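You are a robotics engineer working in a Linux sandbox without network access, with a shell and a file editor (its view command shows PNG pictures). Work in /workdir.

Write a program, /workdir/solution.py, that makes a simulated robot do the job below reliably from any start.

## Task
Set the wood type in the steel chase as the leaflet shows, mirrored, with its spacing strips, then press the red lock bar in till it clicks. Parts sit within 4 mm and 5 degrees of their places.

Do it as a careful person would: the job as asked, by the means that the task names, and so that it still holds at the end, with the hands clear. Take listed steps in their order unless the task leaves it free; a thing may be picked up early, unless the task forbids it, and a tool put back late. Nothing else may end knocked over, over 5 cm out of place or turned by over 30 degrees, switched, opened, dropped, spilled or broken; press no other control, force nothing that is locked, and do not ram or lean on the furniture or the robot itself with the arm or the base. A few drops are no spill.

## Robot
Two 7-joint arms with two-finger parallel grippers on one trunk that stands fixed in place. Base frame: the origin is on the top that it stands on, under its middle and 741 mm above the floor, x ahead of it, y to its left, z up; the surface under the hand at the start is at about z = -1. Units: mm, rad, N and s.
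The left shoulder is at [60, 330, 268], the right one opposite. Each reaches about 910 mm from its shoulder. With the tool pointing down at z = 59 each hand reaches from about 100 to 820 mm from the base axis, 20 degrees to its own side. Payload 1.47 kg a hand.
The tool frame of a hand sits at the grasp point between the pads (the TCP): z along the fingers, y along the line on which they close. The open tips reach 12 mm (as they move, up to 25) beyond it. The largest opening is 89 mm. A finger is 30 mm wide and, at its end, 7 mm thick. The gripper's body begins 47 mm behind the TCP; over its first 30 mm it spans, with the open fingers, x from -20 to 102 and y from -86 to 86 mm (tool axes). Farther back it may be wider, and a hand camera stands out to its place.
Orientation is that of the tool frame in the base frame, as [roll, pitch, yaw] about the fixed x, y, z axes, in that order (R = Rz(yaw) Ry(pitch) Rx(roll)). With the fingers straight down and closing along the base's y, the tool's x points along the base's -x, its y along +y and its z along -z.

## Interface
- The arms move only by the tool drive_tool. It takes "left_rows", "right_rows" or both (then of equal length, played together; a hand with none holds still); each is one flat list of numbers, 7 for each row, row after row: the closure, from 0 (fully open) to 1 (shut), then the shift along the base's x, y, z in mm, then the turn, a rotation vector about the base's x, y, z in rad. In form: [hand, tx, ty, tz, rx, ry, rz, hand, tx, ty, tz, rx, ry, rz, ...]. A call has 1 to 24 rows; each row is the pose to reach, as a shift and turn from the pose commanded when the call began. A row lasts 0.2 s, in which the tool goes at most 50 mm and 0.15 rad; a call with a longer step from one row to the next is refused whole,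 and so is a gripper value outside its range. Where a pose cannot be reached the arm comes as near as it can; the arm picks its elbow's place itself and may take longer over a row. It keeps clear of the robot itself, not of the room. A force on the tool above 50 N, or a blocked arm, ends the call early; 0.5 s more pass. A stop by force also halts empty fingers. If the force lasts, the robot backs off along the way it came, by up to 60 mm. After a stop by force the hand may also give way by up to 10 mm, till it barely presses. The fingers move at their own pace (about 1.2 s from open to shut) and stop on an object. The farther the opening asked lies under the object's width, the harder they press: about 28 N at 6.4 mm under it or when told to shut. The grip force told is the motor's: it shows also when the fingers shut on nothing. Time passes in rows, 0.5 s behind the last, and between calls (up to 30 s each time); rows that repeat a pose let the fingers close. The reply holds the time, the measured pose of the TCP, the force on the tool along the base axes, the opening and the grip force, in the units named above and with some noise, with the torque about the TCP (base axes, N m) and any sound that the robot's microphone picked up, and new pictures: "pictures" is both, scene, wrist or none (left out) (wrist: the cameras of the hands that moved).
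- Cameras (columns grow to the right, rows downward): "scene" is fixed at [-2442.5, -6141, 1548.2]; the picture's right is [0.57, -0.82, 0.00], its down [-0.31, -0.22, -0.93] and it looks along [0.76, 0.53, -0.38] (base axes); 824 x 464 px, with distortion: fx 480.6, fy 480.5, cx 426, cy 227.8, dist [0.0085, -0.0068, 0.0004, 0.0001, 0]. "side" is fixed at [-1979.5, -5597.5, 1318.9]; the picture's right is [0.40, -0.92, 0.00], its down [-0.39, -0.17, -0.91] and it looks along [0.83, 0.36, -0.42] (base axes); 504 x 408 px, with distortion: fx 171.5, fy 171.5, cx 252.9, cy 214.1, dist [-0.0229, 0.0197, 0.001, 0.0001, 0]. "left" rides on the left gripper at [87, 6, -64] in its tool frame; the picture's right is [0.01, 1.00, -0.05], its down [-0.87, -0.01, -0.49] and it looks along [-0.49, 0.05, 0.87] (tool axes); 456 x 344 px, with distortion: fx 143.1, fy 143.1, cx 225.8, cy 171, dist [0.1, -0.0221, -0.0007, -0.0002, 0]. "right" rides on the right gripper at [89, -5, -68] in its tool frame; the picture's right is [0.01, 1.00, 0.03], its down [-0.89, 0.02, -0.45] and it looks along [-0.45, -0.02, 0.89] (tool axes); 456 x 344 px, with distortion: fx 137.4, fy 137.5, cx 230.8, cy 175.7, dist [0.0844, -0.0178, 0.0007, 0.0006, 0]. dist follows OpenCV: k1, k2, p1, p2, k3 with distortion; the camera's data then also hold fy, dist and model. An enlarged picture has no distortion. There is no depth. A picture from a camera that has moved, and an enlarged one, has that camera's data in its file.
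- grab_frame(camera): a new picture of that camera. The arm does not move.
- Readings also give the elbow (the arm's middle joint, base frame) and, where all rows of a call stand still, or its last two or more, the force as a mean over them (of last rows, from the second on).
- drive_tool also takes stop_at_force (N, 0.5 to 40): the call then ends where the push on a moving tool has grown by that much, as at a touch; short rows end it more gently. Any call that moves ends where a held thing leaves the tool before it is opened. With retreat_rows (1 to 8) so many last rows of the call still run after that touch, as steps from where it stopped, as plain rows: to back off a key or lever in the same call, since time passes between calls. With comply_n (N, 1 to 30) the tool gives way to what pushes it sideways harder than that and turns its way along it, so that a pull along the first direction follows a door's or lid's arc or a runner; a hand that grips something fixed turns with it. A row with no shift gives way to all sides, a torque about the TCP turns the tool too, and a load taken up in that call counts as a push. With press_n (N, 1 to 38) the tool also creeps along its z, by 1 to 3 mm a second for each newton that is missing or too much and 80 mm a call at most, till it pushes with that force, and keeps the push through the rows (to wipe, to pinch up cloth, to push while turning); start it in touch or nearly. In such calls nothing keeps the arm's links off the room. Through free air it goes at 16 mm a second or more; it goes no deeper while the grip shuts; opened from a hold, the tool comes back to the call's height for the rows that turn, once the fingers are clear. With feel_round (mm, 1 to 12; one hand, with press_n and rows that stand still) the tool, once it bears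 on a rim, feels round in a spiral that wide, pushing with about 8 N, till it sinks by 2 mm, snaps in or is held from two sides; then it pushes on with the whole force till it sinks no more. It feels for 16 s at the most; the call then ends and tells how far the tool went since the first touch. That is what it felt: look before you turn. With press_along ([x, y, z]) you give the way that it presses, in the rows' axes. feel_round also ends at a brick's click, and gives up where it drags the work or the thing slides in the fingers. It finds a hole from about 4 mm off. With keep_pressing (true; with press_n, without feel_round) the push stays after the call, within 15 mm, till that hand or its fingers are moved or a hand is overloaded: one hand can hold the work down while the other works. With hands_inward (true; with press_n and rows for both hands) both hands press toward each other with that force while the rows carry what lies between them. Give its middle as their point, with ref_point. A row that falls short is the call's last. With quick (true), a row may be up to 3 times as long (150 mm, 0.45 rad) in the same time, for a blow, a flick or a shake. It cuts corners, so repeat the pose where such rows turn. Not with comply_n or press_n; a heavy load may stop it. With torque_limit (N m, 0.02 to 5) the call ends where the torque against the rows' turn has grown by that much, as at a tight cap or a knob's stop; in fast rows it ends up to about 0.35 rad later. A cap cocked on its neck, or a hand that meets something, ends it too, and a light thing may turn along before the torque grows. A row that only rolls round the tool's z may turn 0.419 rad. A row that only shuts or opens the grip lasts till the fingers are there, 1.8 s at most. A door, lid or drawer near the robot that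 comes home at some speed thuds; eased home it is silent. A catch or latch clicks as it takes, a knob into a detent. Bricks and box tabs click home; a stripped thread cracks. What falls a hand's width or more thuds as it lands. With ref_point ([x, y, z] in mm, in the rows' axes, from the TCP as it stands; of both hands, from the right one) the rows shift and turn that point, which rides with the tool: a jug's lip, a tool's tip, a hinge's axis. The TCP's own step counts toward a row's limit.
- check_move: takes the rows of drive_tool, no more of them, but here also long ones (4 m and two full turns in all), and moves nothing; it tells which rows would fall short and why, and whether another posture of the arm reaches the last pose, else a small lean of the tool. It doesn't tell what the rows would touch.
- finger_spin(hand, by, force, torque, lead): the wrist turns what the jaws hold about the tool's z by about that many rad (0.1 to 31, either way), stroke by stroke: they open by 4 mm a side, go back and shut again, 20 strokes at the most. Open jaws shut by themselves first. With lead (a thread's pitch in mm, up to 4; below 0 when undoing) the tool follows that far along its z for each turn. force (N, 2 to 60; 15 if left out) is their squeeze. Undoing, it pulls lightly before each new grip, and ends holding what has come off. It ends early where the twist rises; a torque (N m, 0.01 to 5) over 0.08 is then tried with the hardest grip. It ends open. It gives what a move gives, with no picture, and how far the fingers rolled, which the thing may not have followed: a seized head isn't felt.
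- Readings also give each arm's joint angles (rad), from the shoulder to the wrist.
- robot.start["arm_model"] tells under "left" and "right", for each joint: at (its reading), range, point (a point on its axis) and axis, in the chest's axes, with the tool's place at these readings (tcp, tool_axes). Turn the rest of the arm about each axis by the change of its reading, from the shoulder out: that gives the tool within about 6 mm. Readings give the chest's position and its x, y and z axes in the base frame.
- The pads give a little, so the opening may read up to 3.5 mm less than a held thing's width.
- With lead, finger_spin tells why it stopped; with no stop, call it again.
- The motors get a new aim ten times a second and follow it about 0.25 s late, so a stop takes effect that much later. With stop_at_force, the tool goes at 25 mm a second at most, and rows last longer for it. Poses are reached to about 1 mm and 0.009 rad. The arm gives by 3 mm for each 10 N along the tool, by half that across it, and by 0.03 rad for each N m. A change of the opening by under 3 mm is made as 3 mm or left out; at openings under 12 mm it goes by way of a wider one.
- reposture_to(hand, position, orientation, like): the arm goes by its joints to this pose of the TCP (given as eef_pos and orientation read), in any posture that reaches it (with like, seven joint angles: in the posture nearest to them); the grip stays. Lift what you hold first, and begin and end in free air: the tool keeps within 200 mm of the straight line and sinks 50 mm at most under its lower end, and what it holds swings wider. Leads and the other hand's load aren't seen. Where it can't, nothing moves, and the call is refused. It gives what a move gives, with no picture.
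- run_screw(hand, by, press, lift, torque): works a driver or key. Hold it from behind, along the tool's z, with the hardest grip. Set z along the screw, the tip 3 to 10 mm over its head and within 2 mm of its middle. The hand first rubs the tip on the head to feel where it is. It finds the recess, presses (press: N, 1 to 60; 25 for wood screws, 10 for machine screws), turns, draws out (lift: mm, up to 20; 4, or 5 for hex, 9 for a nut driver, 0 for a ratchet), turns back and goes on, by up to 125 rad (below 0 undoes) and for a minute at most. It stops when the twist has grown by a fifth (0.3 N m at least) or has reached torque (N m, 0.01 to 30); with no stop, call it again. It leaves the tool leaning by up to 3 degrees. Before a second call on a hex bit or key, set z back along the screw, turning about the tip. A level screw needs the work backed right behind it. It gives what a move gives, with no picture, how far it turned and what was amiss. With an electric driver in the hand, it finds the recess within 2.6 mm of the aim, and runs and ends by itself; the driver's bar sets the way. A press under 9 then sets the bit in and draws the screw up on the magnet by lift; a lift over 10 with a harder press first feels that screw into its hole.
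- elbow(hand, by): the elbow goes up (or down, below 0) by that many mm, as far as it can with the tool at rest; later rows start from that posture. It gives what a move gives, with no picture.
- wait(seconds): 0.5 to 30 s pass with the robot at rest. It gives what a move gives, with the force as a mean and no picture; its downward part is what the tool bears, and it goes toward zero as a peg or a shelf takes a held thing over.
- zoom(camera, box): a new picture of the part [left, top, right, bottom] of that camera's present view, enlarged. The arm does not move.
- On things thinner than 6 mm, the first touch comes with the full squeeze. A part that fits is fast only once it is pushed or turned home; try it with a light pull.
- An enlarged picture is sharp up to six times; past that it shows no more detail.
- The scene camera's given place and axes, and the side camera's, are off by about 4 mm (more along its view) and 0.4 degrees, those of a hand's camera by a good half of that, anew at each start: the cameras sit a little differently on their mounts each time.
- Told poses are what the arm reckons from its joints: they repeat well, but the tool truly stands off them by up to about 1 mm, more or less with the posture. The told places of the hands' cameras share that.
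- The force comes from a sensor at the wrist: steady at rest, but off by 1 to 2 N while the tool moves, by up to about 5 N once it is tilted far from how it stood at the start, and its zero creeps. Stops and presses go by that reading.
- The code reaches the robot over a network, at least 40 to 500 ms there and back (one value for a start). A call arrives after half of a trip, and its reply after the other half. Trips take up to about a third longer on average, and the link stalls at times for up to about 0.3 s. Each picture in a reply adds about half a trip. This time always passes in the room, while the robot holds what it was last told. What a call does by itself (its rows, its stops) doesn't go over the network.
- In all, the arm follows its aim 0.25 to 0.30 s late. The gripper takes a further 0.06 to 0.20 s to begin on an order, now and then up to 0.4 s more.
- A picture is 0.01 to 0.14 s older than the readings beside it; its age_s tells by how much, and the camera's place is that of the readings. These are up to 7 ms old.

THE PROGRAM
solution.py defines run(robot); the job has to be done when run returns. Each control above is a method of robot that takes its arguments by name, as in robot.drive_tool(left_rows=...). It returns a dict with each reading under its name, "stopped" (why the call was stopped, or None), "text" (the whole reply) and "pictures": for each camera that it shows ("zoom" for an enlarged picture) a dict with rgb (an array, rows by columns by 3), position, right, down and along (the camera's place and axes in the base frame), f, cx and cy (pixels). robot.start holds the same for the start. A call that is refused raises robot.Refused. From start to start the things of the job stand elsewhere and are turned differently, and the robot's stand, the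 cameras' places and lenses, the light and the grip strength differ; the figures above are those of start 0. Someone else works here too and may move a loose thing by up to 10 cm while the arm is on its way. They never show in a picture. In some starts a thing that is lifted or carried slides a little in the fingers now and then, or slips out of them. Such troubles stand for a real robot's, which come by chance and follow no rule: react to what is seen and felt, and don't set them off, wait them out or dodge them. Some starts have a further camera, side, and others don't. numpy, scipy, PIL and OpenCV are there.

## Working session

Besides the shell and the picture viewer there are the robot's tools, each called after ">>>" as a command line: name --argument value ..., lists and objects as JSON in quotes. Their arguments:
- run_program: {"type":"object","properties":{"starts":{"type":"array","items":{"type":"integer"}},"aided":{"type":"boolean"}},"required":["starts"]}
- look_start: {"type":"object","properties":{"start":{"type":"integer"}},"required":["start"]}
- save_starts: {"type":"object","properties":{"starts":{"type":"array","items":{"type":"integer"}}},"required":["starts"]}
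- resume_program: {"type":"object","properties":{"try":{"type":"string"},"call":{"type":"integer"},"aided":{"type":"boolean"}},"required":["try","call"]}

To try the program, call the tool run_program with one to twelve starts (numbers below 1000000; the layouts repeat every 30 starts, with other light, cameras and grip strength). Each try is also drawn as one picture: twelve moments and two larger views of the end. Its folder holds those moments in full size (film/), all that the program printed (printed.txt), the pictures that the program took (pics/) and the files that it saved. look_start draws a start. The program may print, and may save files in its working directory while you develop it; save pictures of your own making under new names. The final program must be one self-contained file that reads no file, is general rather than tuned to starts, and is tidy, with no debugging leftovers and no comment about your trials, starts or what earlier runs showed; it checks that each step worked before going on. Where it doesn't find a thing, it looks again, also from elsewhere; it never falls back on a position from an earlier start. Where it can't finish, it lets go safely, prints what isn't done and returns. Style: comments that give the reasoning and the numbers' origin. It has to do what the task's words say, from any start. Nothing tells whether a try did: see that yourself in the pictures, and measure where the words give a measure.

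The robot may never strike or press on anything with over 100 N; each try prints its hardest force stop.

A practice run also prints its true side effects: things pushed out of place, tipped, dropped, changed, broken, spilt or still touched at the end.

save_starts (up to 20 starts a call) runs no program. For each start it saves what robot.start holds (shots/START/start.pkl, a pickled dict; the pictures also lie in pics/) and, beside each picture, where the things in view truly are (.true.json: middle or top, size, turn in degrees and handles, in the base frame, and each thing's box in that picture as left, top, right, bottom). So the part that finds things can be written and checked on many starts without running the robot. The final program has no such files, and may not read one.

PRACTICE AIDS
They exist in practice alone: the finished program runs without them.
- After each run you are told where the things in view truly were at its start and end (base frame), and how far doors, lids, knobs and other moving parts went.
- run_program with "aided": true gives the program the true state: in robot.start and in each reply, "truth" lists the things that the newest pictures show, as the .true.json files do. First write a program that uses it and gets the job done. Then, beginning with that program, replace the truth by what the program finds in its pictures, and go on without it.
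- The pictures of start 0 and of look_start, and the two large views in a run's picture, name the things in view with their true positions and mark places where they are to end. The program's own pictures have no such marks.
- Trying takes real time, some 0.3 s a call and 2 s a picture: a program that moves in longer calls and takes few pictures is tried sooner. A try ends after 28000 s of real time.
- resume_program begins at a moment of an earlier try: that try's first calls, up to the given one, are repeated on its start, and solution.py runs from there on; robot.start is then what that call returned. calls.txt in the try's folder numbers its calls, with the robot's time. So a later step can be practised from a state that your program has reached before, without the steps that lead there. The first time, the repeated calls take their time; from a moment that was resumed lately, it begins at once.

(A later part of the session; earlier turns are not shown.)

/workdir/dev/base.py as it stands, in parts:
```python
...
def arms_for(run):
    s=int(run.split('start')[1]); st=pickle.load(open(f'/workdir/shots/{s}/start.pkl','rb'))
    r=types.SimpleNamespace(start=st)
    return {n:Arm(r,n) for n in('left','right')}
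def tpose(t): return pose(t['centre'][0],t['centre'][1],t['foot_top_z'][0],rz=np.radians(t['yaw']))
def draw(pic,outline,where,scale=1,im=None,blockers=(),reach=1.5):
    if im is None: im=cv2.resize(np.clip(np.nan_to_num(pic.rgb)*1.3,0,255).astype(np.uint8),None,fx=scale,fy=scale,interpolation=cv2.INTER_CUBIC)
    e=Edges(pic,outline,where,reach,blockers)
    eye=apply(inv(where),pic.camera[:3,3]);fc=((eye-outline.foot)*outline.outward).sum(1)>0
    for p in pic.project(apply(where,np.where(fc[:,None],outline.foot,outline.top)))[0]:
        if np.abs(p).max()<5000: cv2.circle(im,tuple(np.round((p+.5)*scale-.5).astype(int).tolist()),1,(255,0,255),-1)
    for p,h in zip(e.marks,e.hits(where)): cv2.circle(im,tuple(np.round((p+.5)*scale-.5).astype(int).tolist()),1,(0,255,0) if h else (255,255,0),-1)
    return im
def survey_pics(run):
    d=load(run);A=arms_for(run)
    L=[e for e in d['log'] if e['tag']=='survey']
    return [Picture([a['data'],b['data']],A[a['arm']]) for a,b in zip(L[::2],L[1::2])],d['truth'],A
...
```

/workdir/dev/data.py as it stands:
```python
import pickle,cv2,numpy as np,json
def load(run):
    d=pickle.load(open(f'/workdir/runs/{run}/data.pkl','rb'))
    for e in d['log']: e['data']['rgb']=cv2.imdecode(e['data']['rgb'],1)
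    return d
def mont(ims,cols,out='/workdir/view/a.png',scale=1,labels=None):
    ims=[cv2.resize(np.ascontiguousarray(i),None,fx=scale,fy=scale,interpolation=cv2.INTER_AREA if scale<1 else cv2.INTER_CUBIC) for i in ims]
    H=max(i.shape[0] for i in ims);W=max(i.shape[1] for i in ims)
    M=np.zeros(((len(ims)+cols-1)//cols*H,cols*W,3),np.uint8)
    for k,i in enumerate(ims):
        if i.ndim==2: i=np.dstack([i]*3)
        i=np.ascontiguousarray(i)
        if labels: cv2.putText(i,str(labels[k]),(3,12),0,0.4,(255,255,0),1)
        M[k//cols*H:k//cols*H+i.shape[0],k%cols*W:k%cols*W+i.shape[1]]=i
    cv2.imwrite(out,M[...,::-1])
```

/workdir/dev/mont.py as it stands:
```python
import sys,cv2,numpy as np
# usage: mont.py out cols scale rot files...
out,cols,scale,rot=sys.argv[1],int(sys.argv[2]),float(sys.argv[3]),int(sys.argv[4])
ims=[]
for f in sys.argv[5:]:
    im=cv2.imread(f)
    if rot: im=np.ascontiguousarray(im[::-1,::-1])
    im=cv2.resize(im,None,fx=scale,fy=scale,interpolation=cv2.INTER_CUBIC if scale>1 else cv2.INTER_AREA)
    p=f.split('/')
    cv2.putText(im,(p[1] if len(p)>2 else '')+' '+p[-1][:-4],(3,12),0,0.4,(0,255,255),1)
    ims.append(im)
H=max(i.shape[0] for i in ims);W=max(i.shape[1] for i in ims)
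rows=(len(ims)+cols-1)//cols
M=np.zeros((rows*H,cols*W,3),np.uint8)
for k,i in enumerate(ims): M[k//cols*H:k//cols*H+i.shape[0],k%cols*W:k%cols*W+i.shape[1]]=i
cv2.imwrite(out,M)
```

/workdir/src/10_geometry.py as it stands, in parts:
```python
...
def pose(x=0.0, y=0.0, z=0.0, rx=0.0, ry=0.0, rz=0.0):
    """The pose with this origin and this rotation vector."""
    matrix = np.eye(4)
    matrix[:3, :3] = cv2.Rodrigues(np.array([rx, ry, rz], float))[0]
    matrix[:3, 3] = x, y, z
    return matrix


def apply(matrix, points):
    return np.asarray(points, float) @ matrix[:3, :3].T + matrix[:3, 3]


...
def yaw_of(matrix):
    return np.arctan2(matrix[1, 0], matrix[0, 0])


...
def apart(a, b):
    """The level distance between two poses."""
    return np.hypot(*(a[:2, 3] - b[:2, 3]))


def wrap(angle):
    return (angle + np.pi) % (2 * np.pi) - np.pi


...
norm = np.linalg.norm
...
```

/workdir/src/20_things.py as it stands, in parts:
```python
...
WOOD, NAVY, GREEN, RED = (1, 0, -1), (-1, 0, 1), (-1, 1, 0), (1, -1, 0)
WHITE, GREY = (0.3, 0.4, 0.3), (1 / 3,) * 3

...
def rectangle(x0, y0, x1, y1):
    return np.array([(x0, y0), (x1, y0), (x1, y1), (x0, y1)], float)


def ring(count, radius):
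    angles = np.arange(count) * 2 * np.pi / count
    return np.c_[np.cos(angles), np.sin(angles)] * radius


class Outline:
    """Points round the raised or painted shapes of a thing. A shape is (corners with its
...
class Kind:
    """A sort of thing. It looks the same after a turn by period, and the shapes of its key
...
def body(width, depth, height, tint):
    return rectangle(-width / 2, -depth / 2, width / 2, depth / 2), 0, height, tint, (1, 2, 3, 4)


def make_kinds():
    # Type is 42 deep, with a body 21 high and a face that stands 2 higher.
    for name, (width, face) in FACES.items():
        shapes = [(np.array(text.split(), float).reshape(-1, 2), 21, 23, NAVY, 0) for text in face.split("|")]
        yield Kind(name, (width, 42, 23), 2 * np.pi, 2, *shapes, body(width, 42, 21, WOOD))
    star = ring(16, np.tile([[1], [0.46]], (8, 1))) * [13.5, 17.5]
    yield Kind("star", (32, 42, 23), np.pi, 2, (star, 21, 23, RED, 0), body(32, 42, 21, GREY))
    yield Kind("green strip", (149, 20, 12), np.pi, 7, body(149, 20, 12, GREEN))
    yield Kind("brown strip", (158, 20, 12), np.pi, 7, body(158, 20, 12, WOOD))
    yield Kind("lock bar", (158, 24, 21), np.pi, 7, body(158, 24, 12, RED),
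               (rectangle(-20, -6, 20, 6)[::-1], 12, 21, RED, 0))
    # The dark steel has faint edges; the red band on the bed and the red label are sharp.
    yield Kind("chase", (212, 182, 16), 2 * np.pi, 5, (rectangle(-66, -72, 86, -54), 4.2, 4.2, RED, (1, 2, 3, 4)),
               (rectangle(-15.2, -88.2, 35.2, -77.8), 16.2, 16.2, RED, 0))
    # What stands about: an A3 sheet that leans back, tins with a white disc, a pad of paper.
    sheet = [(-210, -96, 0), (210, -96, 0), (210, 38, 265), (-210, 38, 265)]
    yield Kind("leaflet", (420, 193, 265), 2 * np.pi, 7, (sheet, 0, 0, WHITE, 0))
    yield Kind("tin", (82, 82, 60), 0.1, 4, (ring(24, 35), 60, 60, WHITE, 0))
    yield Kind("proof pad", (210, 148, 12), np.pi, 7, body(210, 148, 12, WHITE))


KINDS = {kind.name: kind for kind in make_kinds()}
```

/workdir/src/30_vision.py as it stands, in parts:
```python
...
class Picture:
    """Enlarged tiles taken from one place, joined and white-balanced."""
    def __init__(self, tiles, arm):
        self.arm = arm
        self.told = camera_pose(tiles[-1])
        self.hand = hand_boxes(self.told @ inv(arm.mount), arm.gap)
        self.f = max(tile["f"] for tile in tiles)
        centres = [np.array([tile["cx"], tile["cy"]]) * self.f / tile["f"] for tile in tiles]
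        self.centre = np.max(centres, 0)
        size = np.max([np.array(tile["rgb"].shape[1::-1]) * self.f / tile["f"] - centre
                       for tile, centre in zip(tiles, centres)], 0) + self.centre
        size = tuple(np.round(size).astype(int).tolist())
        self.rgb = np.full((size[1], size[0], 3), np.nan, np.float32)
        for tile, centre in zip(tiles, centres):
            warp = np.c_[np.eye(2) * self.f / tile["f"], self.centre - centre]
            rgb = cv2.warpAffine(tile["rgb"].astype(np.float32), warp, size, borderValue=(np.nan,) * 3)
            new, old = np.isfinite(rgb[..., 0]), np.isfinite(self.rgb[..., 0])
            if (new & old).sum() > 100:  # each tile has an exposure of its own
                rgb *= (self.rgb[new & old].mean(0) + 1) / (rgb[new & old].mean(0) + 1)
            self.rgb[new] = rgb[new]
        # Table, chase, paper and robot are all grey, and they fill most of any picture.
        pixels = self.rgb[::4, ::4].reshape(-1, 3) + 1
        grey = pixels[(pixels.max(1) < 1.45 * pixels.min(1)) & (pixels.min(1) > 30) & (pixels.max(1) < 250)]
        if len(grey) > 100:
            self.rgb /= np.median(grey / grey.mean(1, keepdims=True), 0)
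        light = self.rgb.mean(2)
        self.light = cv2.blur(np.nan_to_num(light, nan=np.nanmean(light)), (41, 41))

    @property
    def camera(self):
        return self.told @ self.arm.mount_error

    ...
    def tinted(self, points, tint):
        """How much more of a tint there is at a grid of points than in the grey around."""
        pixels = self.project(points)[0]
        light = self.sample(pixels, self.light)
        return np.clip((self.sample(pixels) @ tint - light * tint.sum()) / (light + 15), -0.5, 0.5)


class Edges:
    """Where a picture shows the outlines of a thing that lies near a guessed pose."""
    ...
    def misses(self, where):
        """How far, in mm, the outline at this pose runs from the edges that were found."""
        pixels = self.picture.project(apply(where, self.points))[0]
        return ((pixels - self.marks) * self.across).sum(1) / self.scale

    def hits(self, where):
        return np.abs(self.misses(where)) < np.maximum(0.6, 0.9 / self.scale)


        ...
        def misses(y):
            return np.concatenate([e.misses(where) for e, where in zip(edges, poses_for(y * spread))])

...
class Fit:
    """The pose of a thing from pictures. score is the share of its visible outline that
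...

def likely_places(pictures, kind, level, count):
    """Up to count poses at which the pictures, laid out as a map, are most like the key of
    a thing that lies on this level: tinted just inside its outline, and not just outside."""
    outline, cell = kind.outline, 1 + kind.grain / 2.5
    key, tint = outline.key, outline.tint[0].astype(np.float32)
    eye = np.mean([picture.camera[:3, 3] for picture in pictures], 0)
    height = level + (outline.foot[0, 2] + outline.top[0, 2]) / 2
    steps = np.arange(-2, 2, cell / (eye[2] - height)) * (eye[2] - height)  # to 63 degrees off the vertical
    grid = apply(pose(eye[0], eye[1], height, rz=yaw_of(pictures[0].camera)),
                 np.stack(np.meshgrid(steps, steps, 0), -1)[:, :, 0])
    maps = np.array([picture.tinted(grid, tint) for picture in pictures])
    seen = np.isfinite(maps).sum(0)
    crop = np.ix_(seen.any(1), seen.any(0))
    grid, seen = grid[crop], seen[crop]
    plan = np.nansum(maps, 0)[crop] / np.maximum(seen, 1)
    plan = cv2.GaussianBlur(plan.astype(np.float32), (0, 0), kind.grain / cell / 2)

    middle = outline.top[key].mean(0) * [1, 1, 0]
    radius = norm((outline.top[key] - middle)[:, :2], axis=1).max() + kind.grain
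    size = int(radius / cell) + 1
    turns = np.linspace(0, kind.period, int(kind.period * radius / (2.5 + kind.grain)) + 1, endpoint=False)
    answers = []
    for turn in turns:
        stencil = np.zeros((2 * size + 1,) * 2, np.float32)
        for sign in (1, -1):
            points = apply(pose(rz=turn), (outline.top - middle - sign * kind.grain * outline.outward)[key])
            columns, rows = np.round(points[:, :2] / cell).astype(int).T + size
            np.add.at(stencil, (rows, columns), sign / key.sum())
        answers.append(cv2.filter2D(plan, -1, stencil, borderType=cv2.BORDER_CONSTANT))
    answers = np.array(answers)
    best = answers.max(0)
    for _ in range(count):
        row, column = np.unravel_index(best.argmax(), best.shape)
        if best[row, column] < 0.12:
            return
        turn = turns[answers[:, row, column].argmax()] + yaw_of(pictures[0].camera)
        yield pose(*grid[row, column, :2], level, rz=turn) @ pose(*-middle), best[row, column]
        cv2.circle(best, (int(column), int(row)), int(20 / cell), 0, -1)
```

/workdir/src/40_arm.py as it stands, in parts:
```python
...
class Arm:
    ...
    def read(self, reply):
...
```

View /workdir/view/a.png

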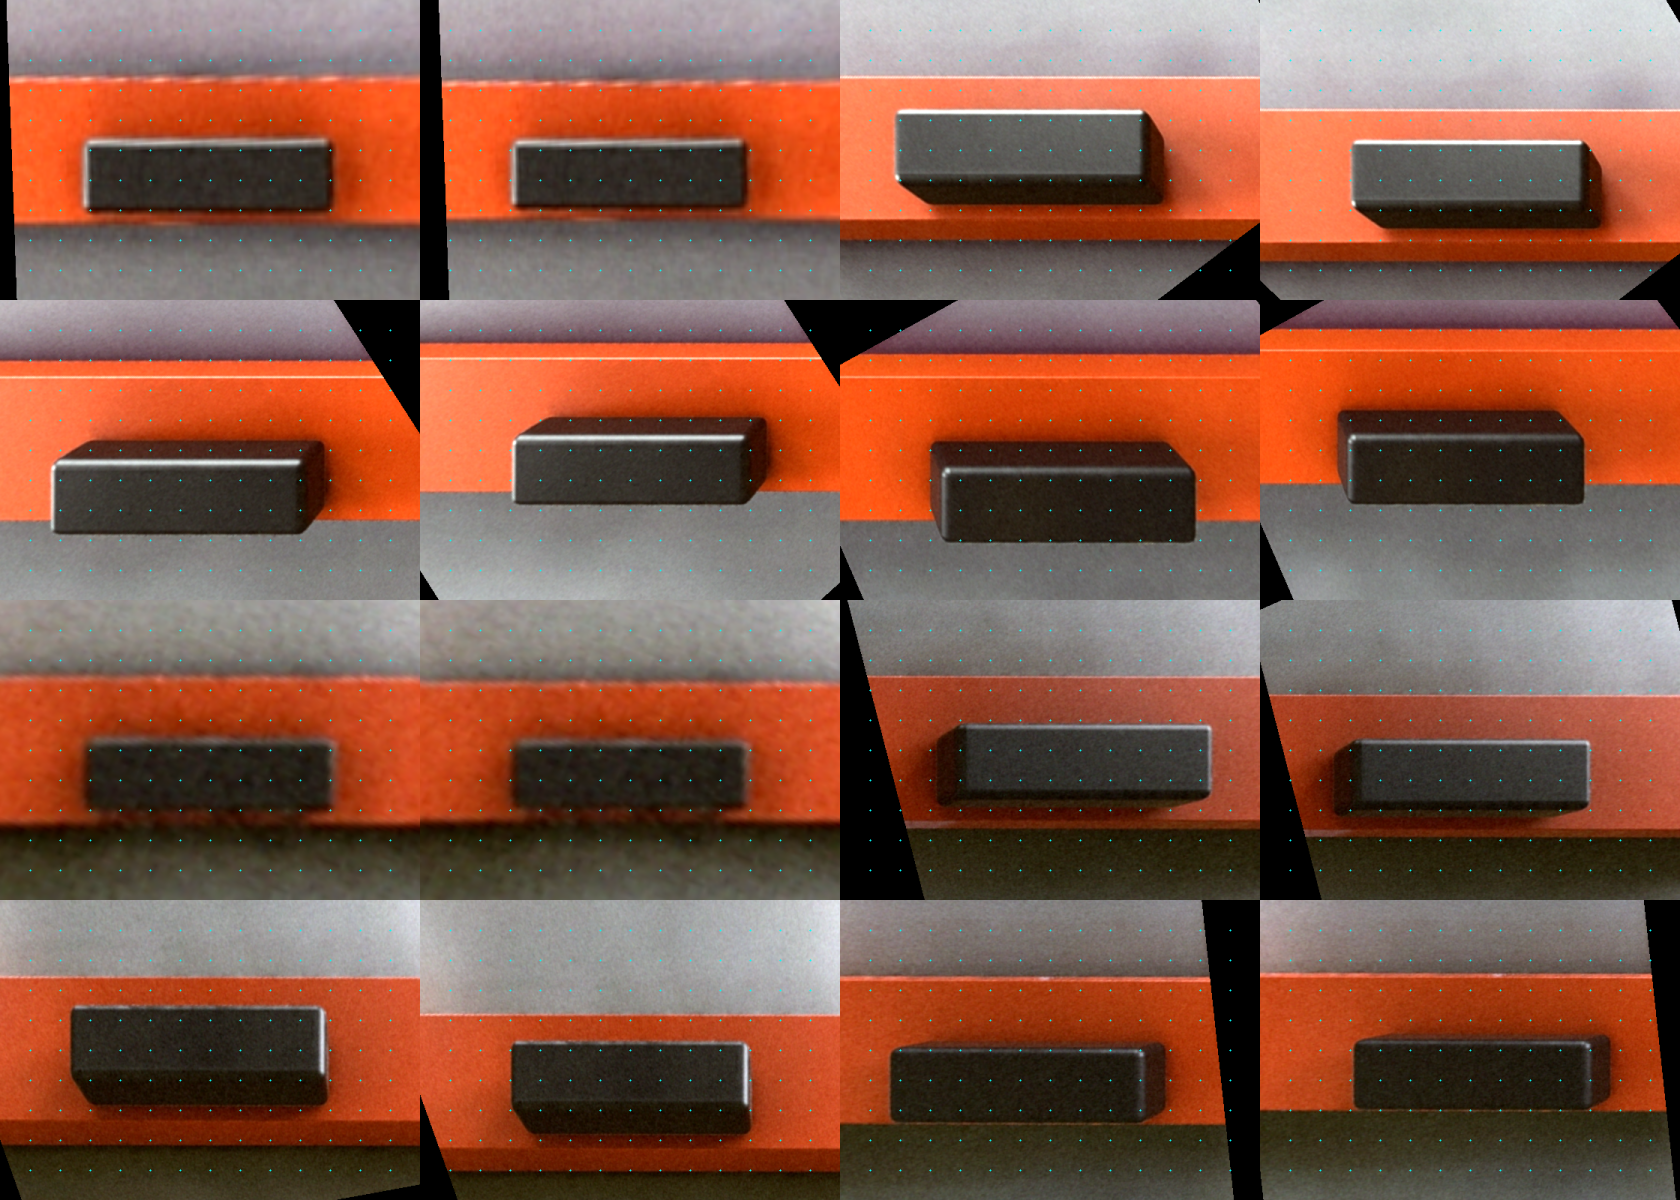

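```bash
cd /workdir && ls runs/004_start0/pics runs/005_start0/pics | head -80; ls view
```

```text
runs/004_start0/pics:
000_left.json
000_left.png
000_right.json
000_right.png
000_scene.json
000_scene.png
000_side.json
000_side.png
001_zoom.json
001_zoom.png
002_left.json
002_left.png
003_zoom.json
003_zoom.png
004_zoom.json
004_zoom.png
005_zoom.json
005_zoom.png
006_zoom.json
006_zoom.png
007_zoom.json
007_zoom.png
008_zoom.json
008_zoom.png
009_zoom.json
009_zoom.png

runs/005_start0/pics:
000_left.json
000_left.png
000_right.json
000_right.png
000_scene.json
000_scene.png
000_side.json
000_side.png
001_left.json
001_left.png
002_zoom.json
002_zoom.png
003_zoom.json
003_zoom.png
004_zoom.json
004_zoom.png
005_zoom.json
005_zoom.png
006_zoom.json
006_zoom.png
007_zoom.json
007_zoom.png
008_zoom.json
008_zoom.png
010_zoom.json
010_zoom.png
011_zoom.json
011_zoom.png
012_zoom.json
012_zoom.png
013_zoom.json
013_zoom.png
014_zoom.json
014_zoom.png
a.png
b.png
```

```bash
cd /workdir && python dev/mont.py view/a.png 4 0.95 1 runs/004_start0/pics/00[3-9]_zoom.png runs/005_start0/pics/00[2-8]_zoom.png
```

```text
(no output)
```

View /workdir/view/a.png

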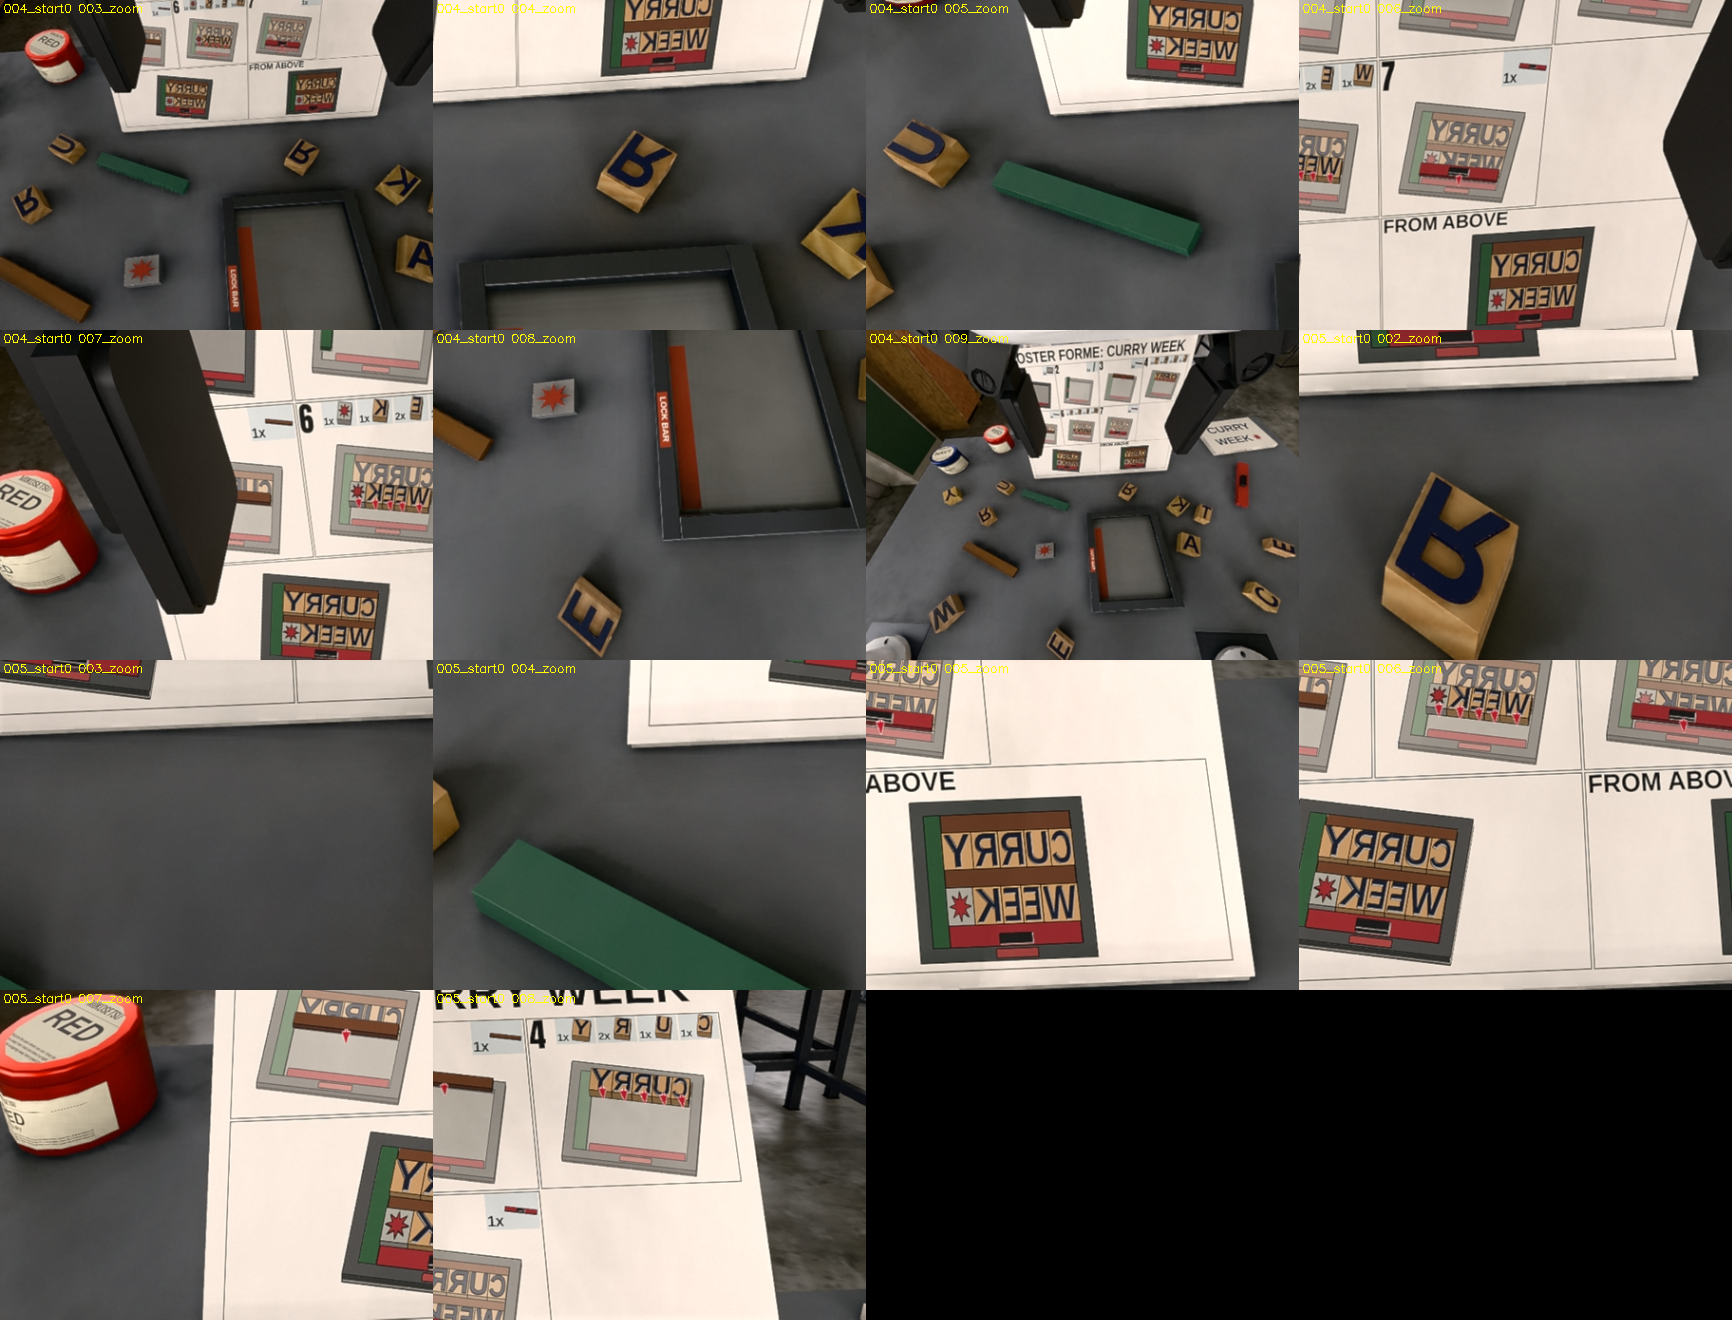

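```bash
cd /workdir/dev && cat > t9.py <<'EOF'
from t7 import *
for run in('008_start9','008_start18'):
    d=load(run);A=arms_for(run)
    L=[e for e in d['log'] if 'lock bar' in e['tag']]
    t=[t for t in d['truth'] if 'lock bar' in t['name']][0]
    r=(-20,-9.5,20,1.5)
    o=Outline(body(158,24,12,RED),(rectangle(*r),12,21,GREEN,0))
    for e in L[1:]:
        p=Picture([e['data']],A[e['arm']])
        f=Fit([p],o,tpose(t),(5,5,5,0,0,.1),reaches=(5,3,2,1.5,1))
        e=Edges(p,o,f.where,1.2);M=e.misses(f.where)
        print(f.change[:3],np.array([np.median(M[(e.groups==0)&(abs(e.points[:,k%2]-r[k])<1e-6)]) for k in range(4)]),np.array([np.median(M[e.groups==k]) for k in(1,3)]))
EOF
python t9.py 2>&1 | grep -v -i -e warn -e 'ret =' -e 'return'
```

```text
[-1.64 -1.75 -5.35] [ 0.02 -0.21  0.02  0.  ] [ 1.03 -0.03]
[ 0.19 -2.03 -5.82] [-0.07  0.74 -0.23 -0.31] [-0.03  0.31]
[ 0.83 -1.77 -8.37] [-0.04   nan -0.99 -0.28] [0.02 0.52]
[-0.75 -0.22 -3.3 ] [ 0.09 -0.66  0.07  0.02] [ 0.05 -0.06]
[ 1.45 -0.33 -2.43] [ 0.01 -0.08  0.02  0.06] [ 1.33 -0.06]
[ 0.63  2.13 -3.5 ] [0.16 0.09 0.11 0.53] [-0.27 -0.21]
```

```bash
cd /workdir && python - <<'EOF'
p='/workdir/src/20_things.py'; s=open(p).read()
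s=s.replace('''    yield Kind("lock bar", (158, 24, 21), np.pi, 7, body(158, 24, 12, RED),
               (rectangle(-20, -6, 20, 6)[::-1], 12, 21, RED, 0))''','''    yield Kind("lock bar", (158, 24, 21), 2 * np.pi, 7, body(158, 24, 12, RED),
               (rectangle(-20, -9, 20, 1), 12, 21, NOT_RED, 0))''')
s=s.replace("WHITE, GREY = (0.3, 0.4, 0.3), (1 / 3,) * 3","NOT_RED, WHITE, GREY = GREEN, (0.3, 0.4, 0.3), (1 / 3,) * 3")
s=s.replace("ring(24, 35)","ring(24, 32.3)")
open(p,'w').write(s)
p='/workdir/src/30_vision.py'; s=open(p).read()
s=s[:s.index("def likely_places")]
s=s.replace('''        self.light = cv2.blur(np.nan_to_num(light, nan=np.nanmean(light)), (41, 41))
''','''        self.light = cv2.blur(np.nan_to_num(light), (61, 61)) / (cv2.blur(np.float32(light >= 0), (61, 61)) + 1e-6)
''')
s+='''def likely_places(pictures, kind, level, count):
    """Up to count poses at which the pictures, laid out as a map, are most like the key of
    a thing that lies on this level: tinted just inside its outline, and not just outside."""
    outline, cell = kind.outline, 1.2 + kind.grain / 2.5
    key, tint = outline.key, np.float32(outline.tint[0])
    eye = np.mean([picture.camera[:3, 3] for picture in pictures], 0)
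    frame = pose(*eye[:2], level + (outline.foot[0, 2] + outline.top[0, 2]) / 2, rz=yaw_of(pictures[0].camera))
    extent = 1.5 * eye[2] + max(apart(picture.camera, frame) for picture in pictures)
    steps = np.arange(-extent, extent, cell)
    grid = apply(frame, np.stack(np.meshgrid(steps, steps, 0), -1)[:, :, 0])
    maps = np.array([picture.tinted(grid, tint) for picture in pictures])
    # What stands above or below the level shifts from view to view, and fades in the sum.
    plan = np.nansum(maps, 0) / np.sqrt(np.maximum(np.isfinite(maps).sum(0), 1))
    plan = cv2.GaussianBlur(np.float32(plan), (0, 0), kind.grain / cell / 2)
    x, y, width, height = cv2.boundingRect(cv2.dilate(np.uint8(np.abs(plan) > 0.2), np.ones((7, 7))))
    if not width:
        return []
    plan, grid = plan[y:y + height, x:x + width], grid[y:y + height, x:x + width]

    middle = outline.top[key].mean(0) * [1, 1, 0]
    radius = norm((outline.top[key] - middle)[:, :2], axis=1).max()
    size = int((radius + kind.grain) / cell) + 1
    turns = np.linspace(0, kind.period, int(kind.period * radius / (2.5 + kind.grain)) + 1, endpoint=False)
    answers = []
    for turn in turns:
        stencil = np.zeros((2 * size + 1,) * 2, np.float32)
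        for sign in (1, -1):
            points = apply(pose(rz=turn), (outline.top - middle - sign * kind.grain * outline.outward)[key])
            columns, rows = np.round(points[:, :2] / cell).astype(int).T + size
            np.add.at(stencil, (rows, columns), sign / key.sum())
        answers.append(cv2.filter2D(plan, -1, stencil, borderType=cv2.BORDER_CONSTANT))
    answers = np.array(answers)
    best = answers.max(0)
    peaks = sorted(zip(*np.nonzero((best > 0.08) & (best == cv2.dilate(best, np.ones((11, 11)))))),
                   key=lambda peak: -best[peak])
    return [pose(*grid[row, column, :2], level, rz=turns[answers[:, row, column].argmax()] + yaw_of(frame))
            @ pose(*-middle) for row, column in peaks[:count]]


def sightings(pictures, kind, level, count=4):
    """Fits of a kind of thing at its likely places. A key may not tell which way round it is."""
    reaches = (2 * kind.grain, kind.grain, 2, 1.5)
    for guess in likely_places(pictures, kind, level, count):
        yield max((Fit(pictures, kind.outline, guess @ pose(rz=turn), (5, 5, 2, 0, 0, 0.1), reaches)
                   for turn in np.arange(0, kind.period, np.pi)), key=lambda fit: fit.hits.sum())
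'''
open(p,'w').write(s)
EOF
cd dev && cat > t7.py <<'EOF'
from base import *
import time
def kname(t):
    n=t['name']
    if 'letter' in n: return n[-1].upper()
    for k,v in(('star','star'),('green','green strip'),('brown','brown strip'),('lock','lock bar'),('chase','chase'),('leaflet','leaflet'),('tin','tin'),('proof','proof pad')):
        if k in n: return v
if __name__=='__main__':
  R=[]
  for run in sys.argv[1:]:
    pics,T,A=survey_pics(run)
    z0=T[0]['foot_top_z'][0]
    t0=time.time()
    for name,kind in KINDS.items():
        TT=[tpose(t)@pose(rz=np.pi/2*(name=='green strip')) for t in T if kname(t)==name]
        for i,ps in enumerate([pics] if name in('leaflet',) else [[p] for p in pics]):
            for rank,f in enumerate(sightings(ps,kind,0,10 if len(ps)>1 else 4)):
                e=min([(apart(f.where,t),abs(wrap((yaw_of(f.where)-yaw_of(t))*2*np.pi/kind.period))*kind.period/2/np.pi,j) for j,t in enumerate(TT)],default=(999,0,-1))
                R.append((run,name,i,rank,f.where[2,3]-z0,f.score if len(ps)==1 else f.hits.sum(),f.weakest,f.seen,*e))
    print(run,time.time()-t0)
  pickle.dump(R,open('/tmp/R.pkl','wb'))
  for name in KINDS:
    good=[r for r in R if r[1]==name and r[8]<12 and r[9]<.2];bad=[r for r in R if r[1]==name and not(r[8]<12 and r[9]<.2)]
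    best={}
    for r in good:
        if r[7]>.7 or name in('leaflet',): best[r[0],r[10]]=max(best.get((r[0],r[10]),(0,)),(round(r[5],2),round(r[6],2),round(float(r[4])),round(r[8])))
    print(name,len(good),[tuple(map(float,b)) for b in sorted(best.values())][:6])
    print('     bad',[(r[0][9:],r[2],*np.round(r[4:10],2).tolist()) for r in sorted([b for b in bad if b[7]>.6 or name in('leaflet',)],key=lambda r:-r[5])[:3]])
EOF
python t7.py 009_start{1,7,12,15,20,22}
```

```text
009_start1 35.44856357574463
009_start7 32.24760389328003
009_start12 37.00087881088257
009_start15 39.81060528755188
009_start20 34.056732177734375
009_start22 34.92007756233215
A 31 [(0.94, 0.89, 3.0, 6.0), (0.98, 0.96, -4.0, 4.0), (0.98, 0.96, 2.0, 9.0), (0.99, 0.99, -3.0, 2.0), (0.99, 0.99, 2.0, 3.0), (1.0, 1.0, 0.0, 0.0)]
     bad [('1', 9, 3.98, 0.91, 0.86, 1.0, 12.15, 0.01), ('1', 8, 3.06, 0.85, 0.75, 1.0, 12.24, 0.0), ('7', 1, 2.07, 0.48, 0.0, 0.6, 678.04, 2.91)]
C 21 [(0.93, 0.88, 3.0, 5.0), (0.95, 0.91, 2.0, 2.0), (0.98, 0.97, 2.0, 6.0), (0.99, 0.99, -1.0, 5.0), (1.0, 1.0, -1.0, 2.0), (1.0, 1.0, 1.0, 1.0)]
     bad [('1', 7, 3.16, 0.82, 0.74, 1.0, 14.67, 0.0), ('15', 3, 3.04, 0.73, 0.0, 0.66, 304.23, 1.64), ('20', 3, 3.68, 0.69, 0.38, 1.0, 187.22, 2.5)]
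E 55 [(0.79, 0.67, 4.0, 9.0), (0.83, 0.74, 1.0, 4.0), (0.85, 0.76, 8.0, 4.0), (0.89, 0.82, 4.0, 4.0), (0.9, 0.83, 2.0, 2.0), (0.92, 0.87, 2.0, 1.0)]
     bad [('15', 3, 4.79, 0.88, 0.0, 0.63, 168.1, 3.12), ('15', 2, 2.96, 0.77, 0.08, 1.0, 13.3, 0.01), ('15', 2, 2.8, 0.73, 0.08, 1.0, 167.27, 3.13)]
K 22 [(0.68, 0.53, 3.0, 3.0), (0.85, 0.76, 4.0, 4.0), (0.94, 0.91, 3.0, 3.0), (0.99, 0.98, -1.0, 2.0), (0.99, 0.99, -1.0, 3.0), (0.99, 0.99, 0.0, 1.0)]
     bad [('7', 5, -0.24, 0.81, 0.56, 0.76, 281.48, 2.74), ('15', 2, 0.87, 0.71, 0.57, 1.0, 574.22, 0.85), ('15', 4, -0.03, 0.7, 0.58, 1.0, 569.06, 0.87)]
R 54 [(0.83, 0.76, 1.0, 8.0), (0.86, 0.78, -1.0, 3.0), (0.91, 0.0, -2.0, 5.0), (0.92, 0.88, 4.0, 6.0), (0.93, 0.89, 5.0, 2.0), (0.94, 0.9, -3.0, 2.0)]
     bad [('15', 5, 4.13, 0.76, 0.5, 0.65, 417.57, 2.84), ('1', 11, 3.28, 0.76, 0.38, 1.0, 12.5, 0.0), ('12', 11, 0.59, 0.66, 0.23, 1.0, 336.55, 0.15)]
T 25 [(0.96, 0.93, 0.0, 1.0), (0.97, 0.85, -3.0, 8.0), (0.97, 0.91, 4.0, 6.0), (0.98, 0.96, 2.0, 2.0), (1.0, 1.0, -1.0, 2.0)]
     bad [('15', 5, -0.46, 0.89, 0.82, 1.0, 999.0, 0.0), ('15', 5, -0.78, 0.89, 0.82, 1.0, 999.0, 0.0), ('15', 11, 3.52, 0.87, 0.74, 1.0, 999.0, 0.0)]
U 29 [(0.81, 0.71, 3.0, 3.0), (0.91, 0.85, 4.0, 1.0), (0.92, 0.88, 3.0, 5.0), (0.94, 0.9, -3.0, 3.0), (0.98, 0.98, 0.0, 6.0), (1.0, 1.0, 0.0, 0.0)]
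     bad [('22', 6, 0.94, 0.75, 0.08, 1.0, 643.16, 1.07), ('1', 13, 6.06, 0.73, 0.38, 1.0, 212.71, 0.23), ('7', 5, 2.47, 0.72, 0.0, 0.75, 512.19, 0.34)]
W 30 [(0.87, 0.64, 7.0, 3.0), (0.9, 0.71, -1.0, 4.0), (0.94, 0.91, -3.0, 5.0), (0.95, 0.93, -1.0, 1.0), (0.95, 0.93, -1.0, 3.0), (0.99, 0.98, 1.0, 1.0)]
     bad [('7', 2, 1.83, 0.46, 0.1, 0.64, 519.59, 2.17), ('7', 10, 2.63, 0.45, 0.08, 1.0, 816.27, 1.99), ('12', 9, 0.81, 0.44, 0.0, 1.0, 315.96, 0.96)]
Y 32 [(0.94, 0.89, 0.0, 3.0), (0.97, 0.94, 1.0, 4.0), (0.99, 0.98, -4.0, 4.0), (1.0, 1.0, -1.0, 1.0), (1.0, 1.0, 0.0, 5.0), (1.0, 1.0, 4.0, 9.0)]
     bad [('12', 5, -0.04, 0.66, 0.42, 1.0, 139.39, 1.12), ('20', 1, -0.4, 0.62, 0.0, 1.0, 568.3, 2.38), ('12', 8, 1.92, 0.59, 0.46, 0.69, 152.19, 1.3)]
star 32 [(0.95, 0.62, -3.0, 3.0), (0.95, 0.62, 0.0, 6.0), (0.97, 0.75, 2.0, 6.0), (0.98, 0.85, 0.0, 3.0), (0.99, 0.99, -1.0, 1.0), (1.0, 1.0, -4.0, 1.0)]
     bad [('20', 10, 3.02, 0.67, 0.0, 0.71, 767.56, 0.36), ('15', 2, 3.43, 0.56, 0.08, 0.7, 106.54, 0.33), ('1', 9, 7.62, 0.52, 0.0, 1.0, 352.38, 0.4)]
green strip 22 [(1.0, 1.0, -7.0, 1.0), (1.0, 1.0, -3.0, 5.0), (1.0, 1.0, -2.0, 4.0), (1.0, 1.0, -1.0, 4.0), (1.0, 1.0, 0.0, 1.0), (1.0, 1.0, 2.0, 1.0)]
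     bad [('1', 4, 8.67, 0.78, 0.1, 0.62, 717.87, 0.53), ('22', 10, 0.69, 0.75, 0.19, 0.72, 640.13, 1.4), ('1', 10, 5.62, 0.59, 0.0, 1.0, 383.34, 1.41)]
brown strip 55 [(0.99, 0.96, -5.0, 4.0), (1.0, 1.0, -6.0, 3.0), (1.0, 1.0, -5.0, 3.0), (1.0, 1.0, -3.0, 2.0), (1.0, 1.0, -3.0, 5.0), (1.0, 1.0, -1.0, 5.0)]
     bad [('12', 7, 2.89, 0.98, 0.94, 0.63, 162.16, 0.67), ('1', 7, 10.78, 0.95, 0.87, 0.8, 698.83, 0.54), ('12', 8, 4.68, 0.87, 0.67, 0.7, 156.89, 0.67)]
lock bar 25 [(0.83, 0.5, -2.0, 4.0), (0.89, 0.75, -4.0, 3.0), (0.94, 0.81, -4.0, 1.0), (0.95, 0.83, -1.0, 4.0), (0.96, 0.86, -5.0, 9.0), (0.98, 0.94, -3.0, 2.0)]
     bad [('1', 8, -2.81, 0.74, 0.19, 1.0, 4.37, 3.14), ('12', 8, -0.37, 0.64, 0.11, 0.8, 0.99, 3.13), ('22', 6, -10.85, 0.61, 0.0, 1.0, 510.28, 1.06)]
chase 25 [(1.0, 1.0, -5.0, 2.0), (1.0, 1.0, -4.0, 1.0), (1.0, 1.0, -3.0, 3.0), (1.0, 1.0, 0.0, 3.0), (1.0, 1.0, 1.0, 2.0), (1.0, 1.0, 2.0, 3.0)]
     bad [('7', 4, 0.22, 0.66, 0.03, 1.0, 125.67, 3.14), ('15', 5, -5.15, 0.66, 0.03, 1.0, 131.16, 3.13), ('15', 12, 0.84, 0.66, 0.0, 0.8, 17.92, 0.0)]
leaflet 6 [(165.0, 0.51, -5.0, 1.0), (190.0, 0.35, 2.0, 4.0), (196.0, 0.6, 0.0, 2.0), (223.0, 0.55, -8.0, 4.0), (238.0, 0.75, -1.0, 3.0), (334.0, 0.63, 5.0, 4.0)]
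     bad [('22', 0, 5.82, 194.0, 0.32, 0.2, 131.38, 0.04), ('15', 0, -1.07, 186.0, 0.21, 0.31, 155.23, 0.05), ('7', 0, 6.51, 172.0, 0.5, 0.12, 566.92, 1.6)]
tin 26 [(1.0, 1.0, -8.0, 3.0), (1.0, 1.0, -8.0, 4.0), (1.0, 1.0, -6.0, 4.0), (1.0, 1.0, -4.0, 3.0), (1.0, 1.0, -4.0, 3.0), (1.0, 1.0, -4.0, 4.0)]
     bad [('1', 3, 3.28, 1.0, 1.0, 0.66, 121.27, 0.04), ('1', 4, -1.28, 1.0, 1.0, 1.0, 121.83, 0.04), ('7', 3, -3.09, 1.0, 1.0, 1.0, 169.55, 0.04)]
proof pad 8 [(1.0, 1.0, -2.0, 2.0), (1.0, 1.0, -2.0, 3.0), (1.0, 1.0, -1.0, 4.0), (1.0, 1.0, 4.0, 2.0)]
     bad [('20', 12, 5.12, 1.0, 1.0, 0.61, 510.08, 1.06), ('22', 9, 3.15, 1.0, 1.0, 0.89, 999.0, 0.0), ('22', 10, 2.35, 1.0, 1.0, 0.69, 999.0, 0.0)]
```

```bash
cd /workdir/dev && cat > t10.py <<'EOF'
from t7 import *
ims=[]
for run in sys.argv[1:]:
    pics,T,A=survey_pics(run)
    t=[t for t in T if kname(t)=='leaflet'][0];o=KINDS['leaflet'].outline
    f=Fit(pics,o,tpose(t),(5,5,0,0,0,.1),(14,7,3))
    for p in sorted(pics,key=lambda p:-Edges(p,o,f.where,5).count)[:2]: ims.append(draw(p,o,f.where,reach=8))
mont(ims,2)
EOF
python t10.py 009_start{1,7,15,22}
```

```text
(no output)
```

View /workdir/view/a.png

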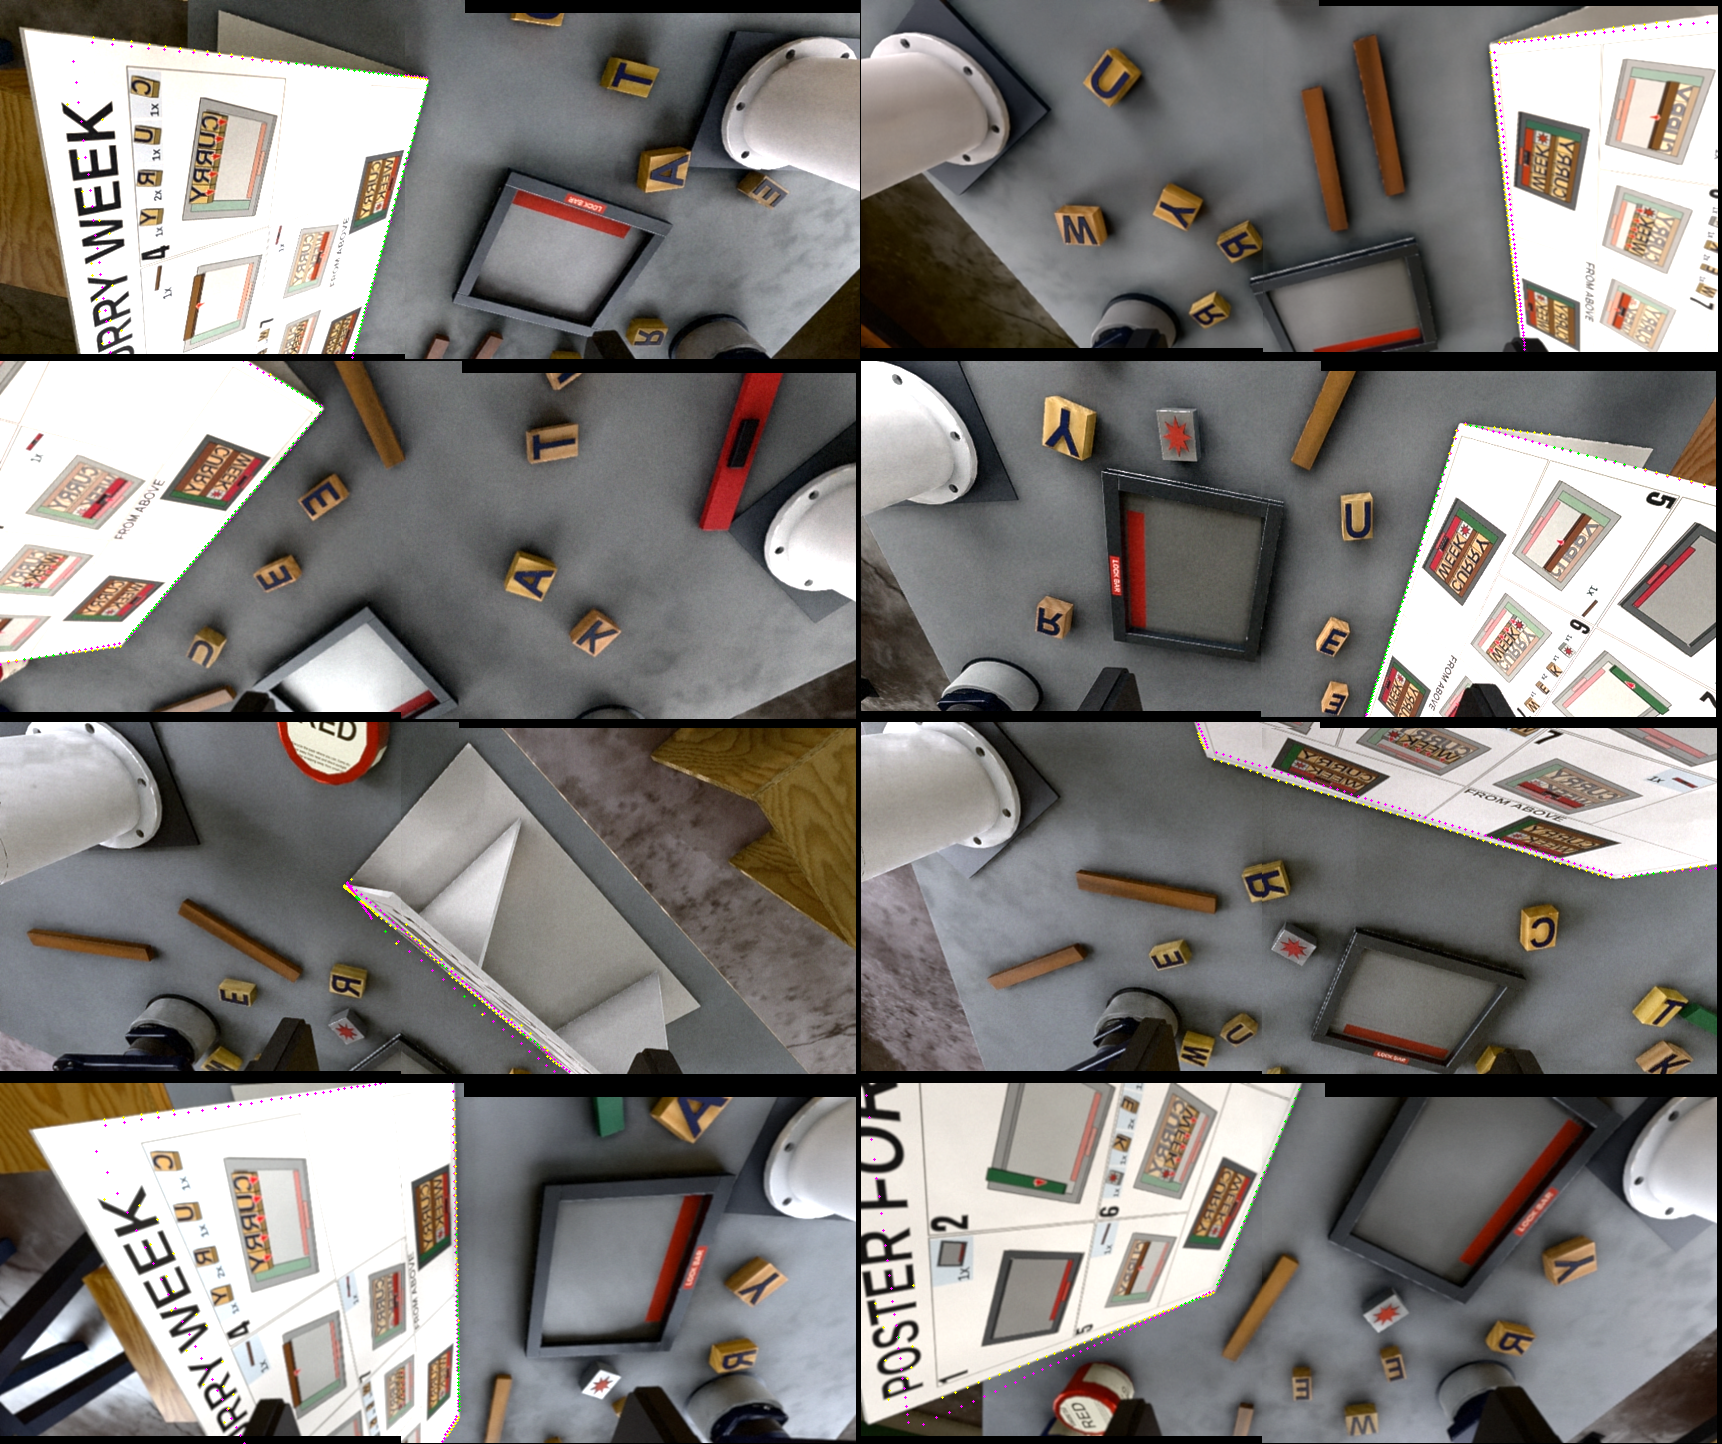

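```bash
cd /workdir/dev && cat > t10.py <<'EOF'
from t7 import *
D=[survey_pics(run) for run in sys.argv[1:]]
for z0 in (0,3,6):
  for y in (45,50,53,56,59,62):
    o=Outline(([(-210,-96,z0),(210,-96,z0),(210,y,265),(-210,y,265)],0,0,WHITE,0));H=C=0
    for pics,T,A in D:
        t=[t for t in T if kname(t)=='leaflet'][0]
        for p in pics:
            f=Fit([p],o,tpose(t),(3,3,2,0,0,.01),(7,4,2));H+=f.hits.sum();C+=f.counts.sum()
    print(z0,y,H,C)
EOF
python t10.py 009_start{1,7,12,15,20,22}
```

```text
0 45 1976 2482
0 50 2175 2457
0 53 2280 2443
0 56 2305 2423
0 59 2299 2412
0 62 2158 2428
3 45 2011 2439
3 50 2229 2429
3 53 2303 2431
3 56 2297 2426
3 59 2220 2400
3 62 2048 2395
6 45 2024 2424
6 50 2228 2399
6 53 2274 2393
6 56 2298 2418
6 59 2097 2390
6 62 1964 2381
```

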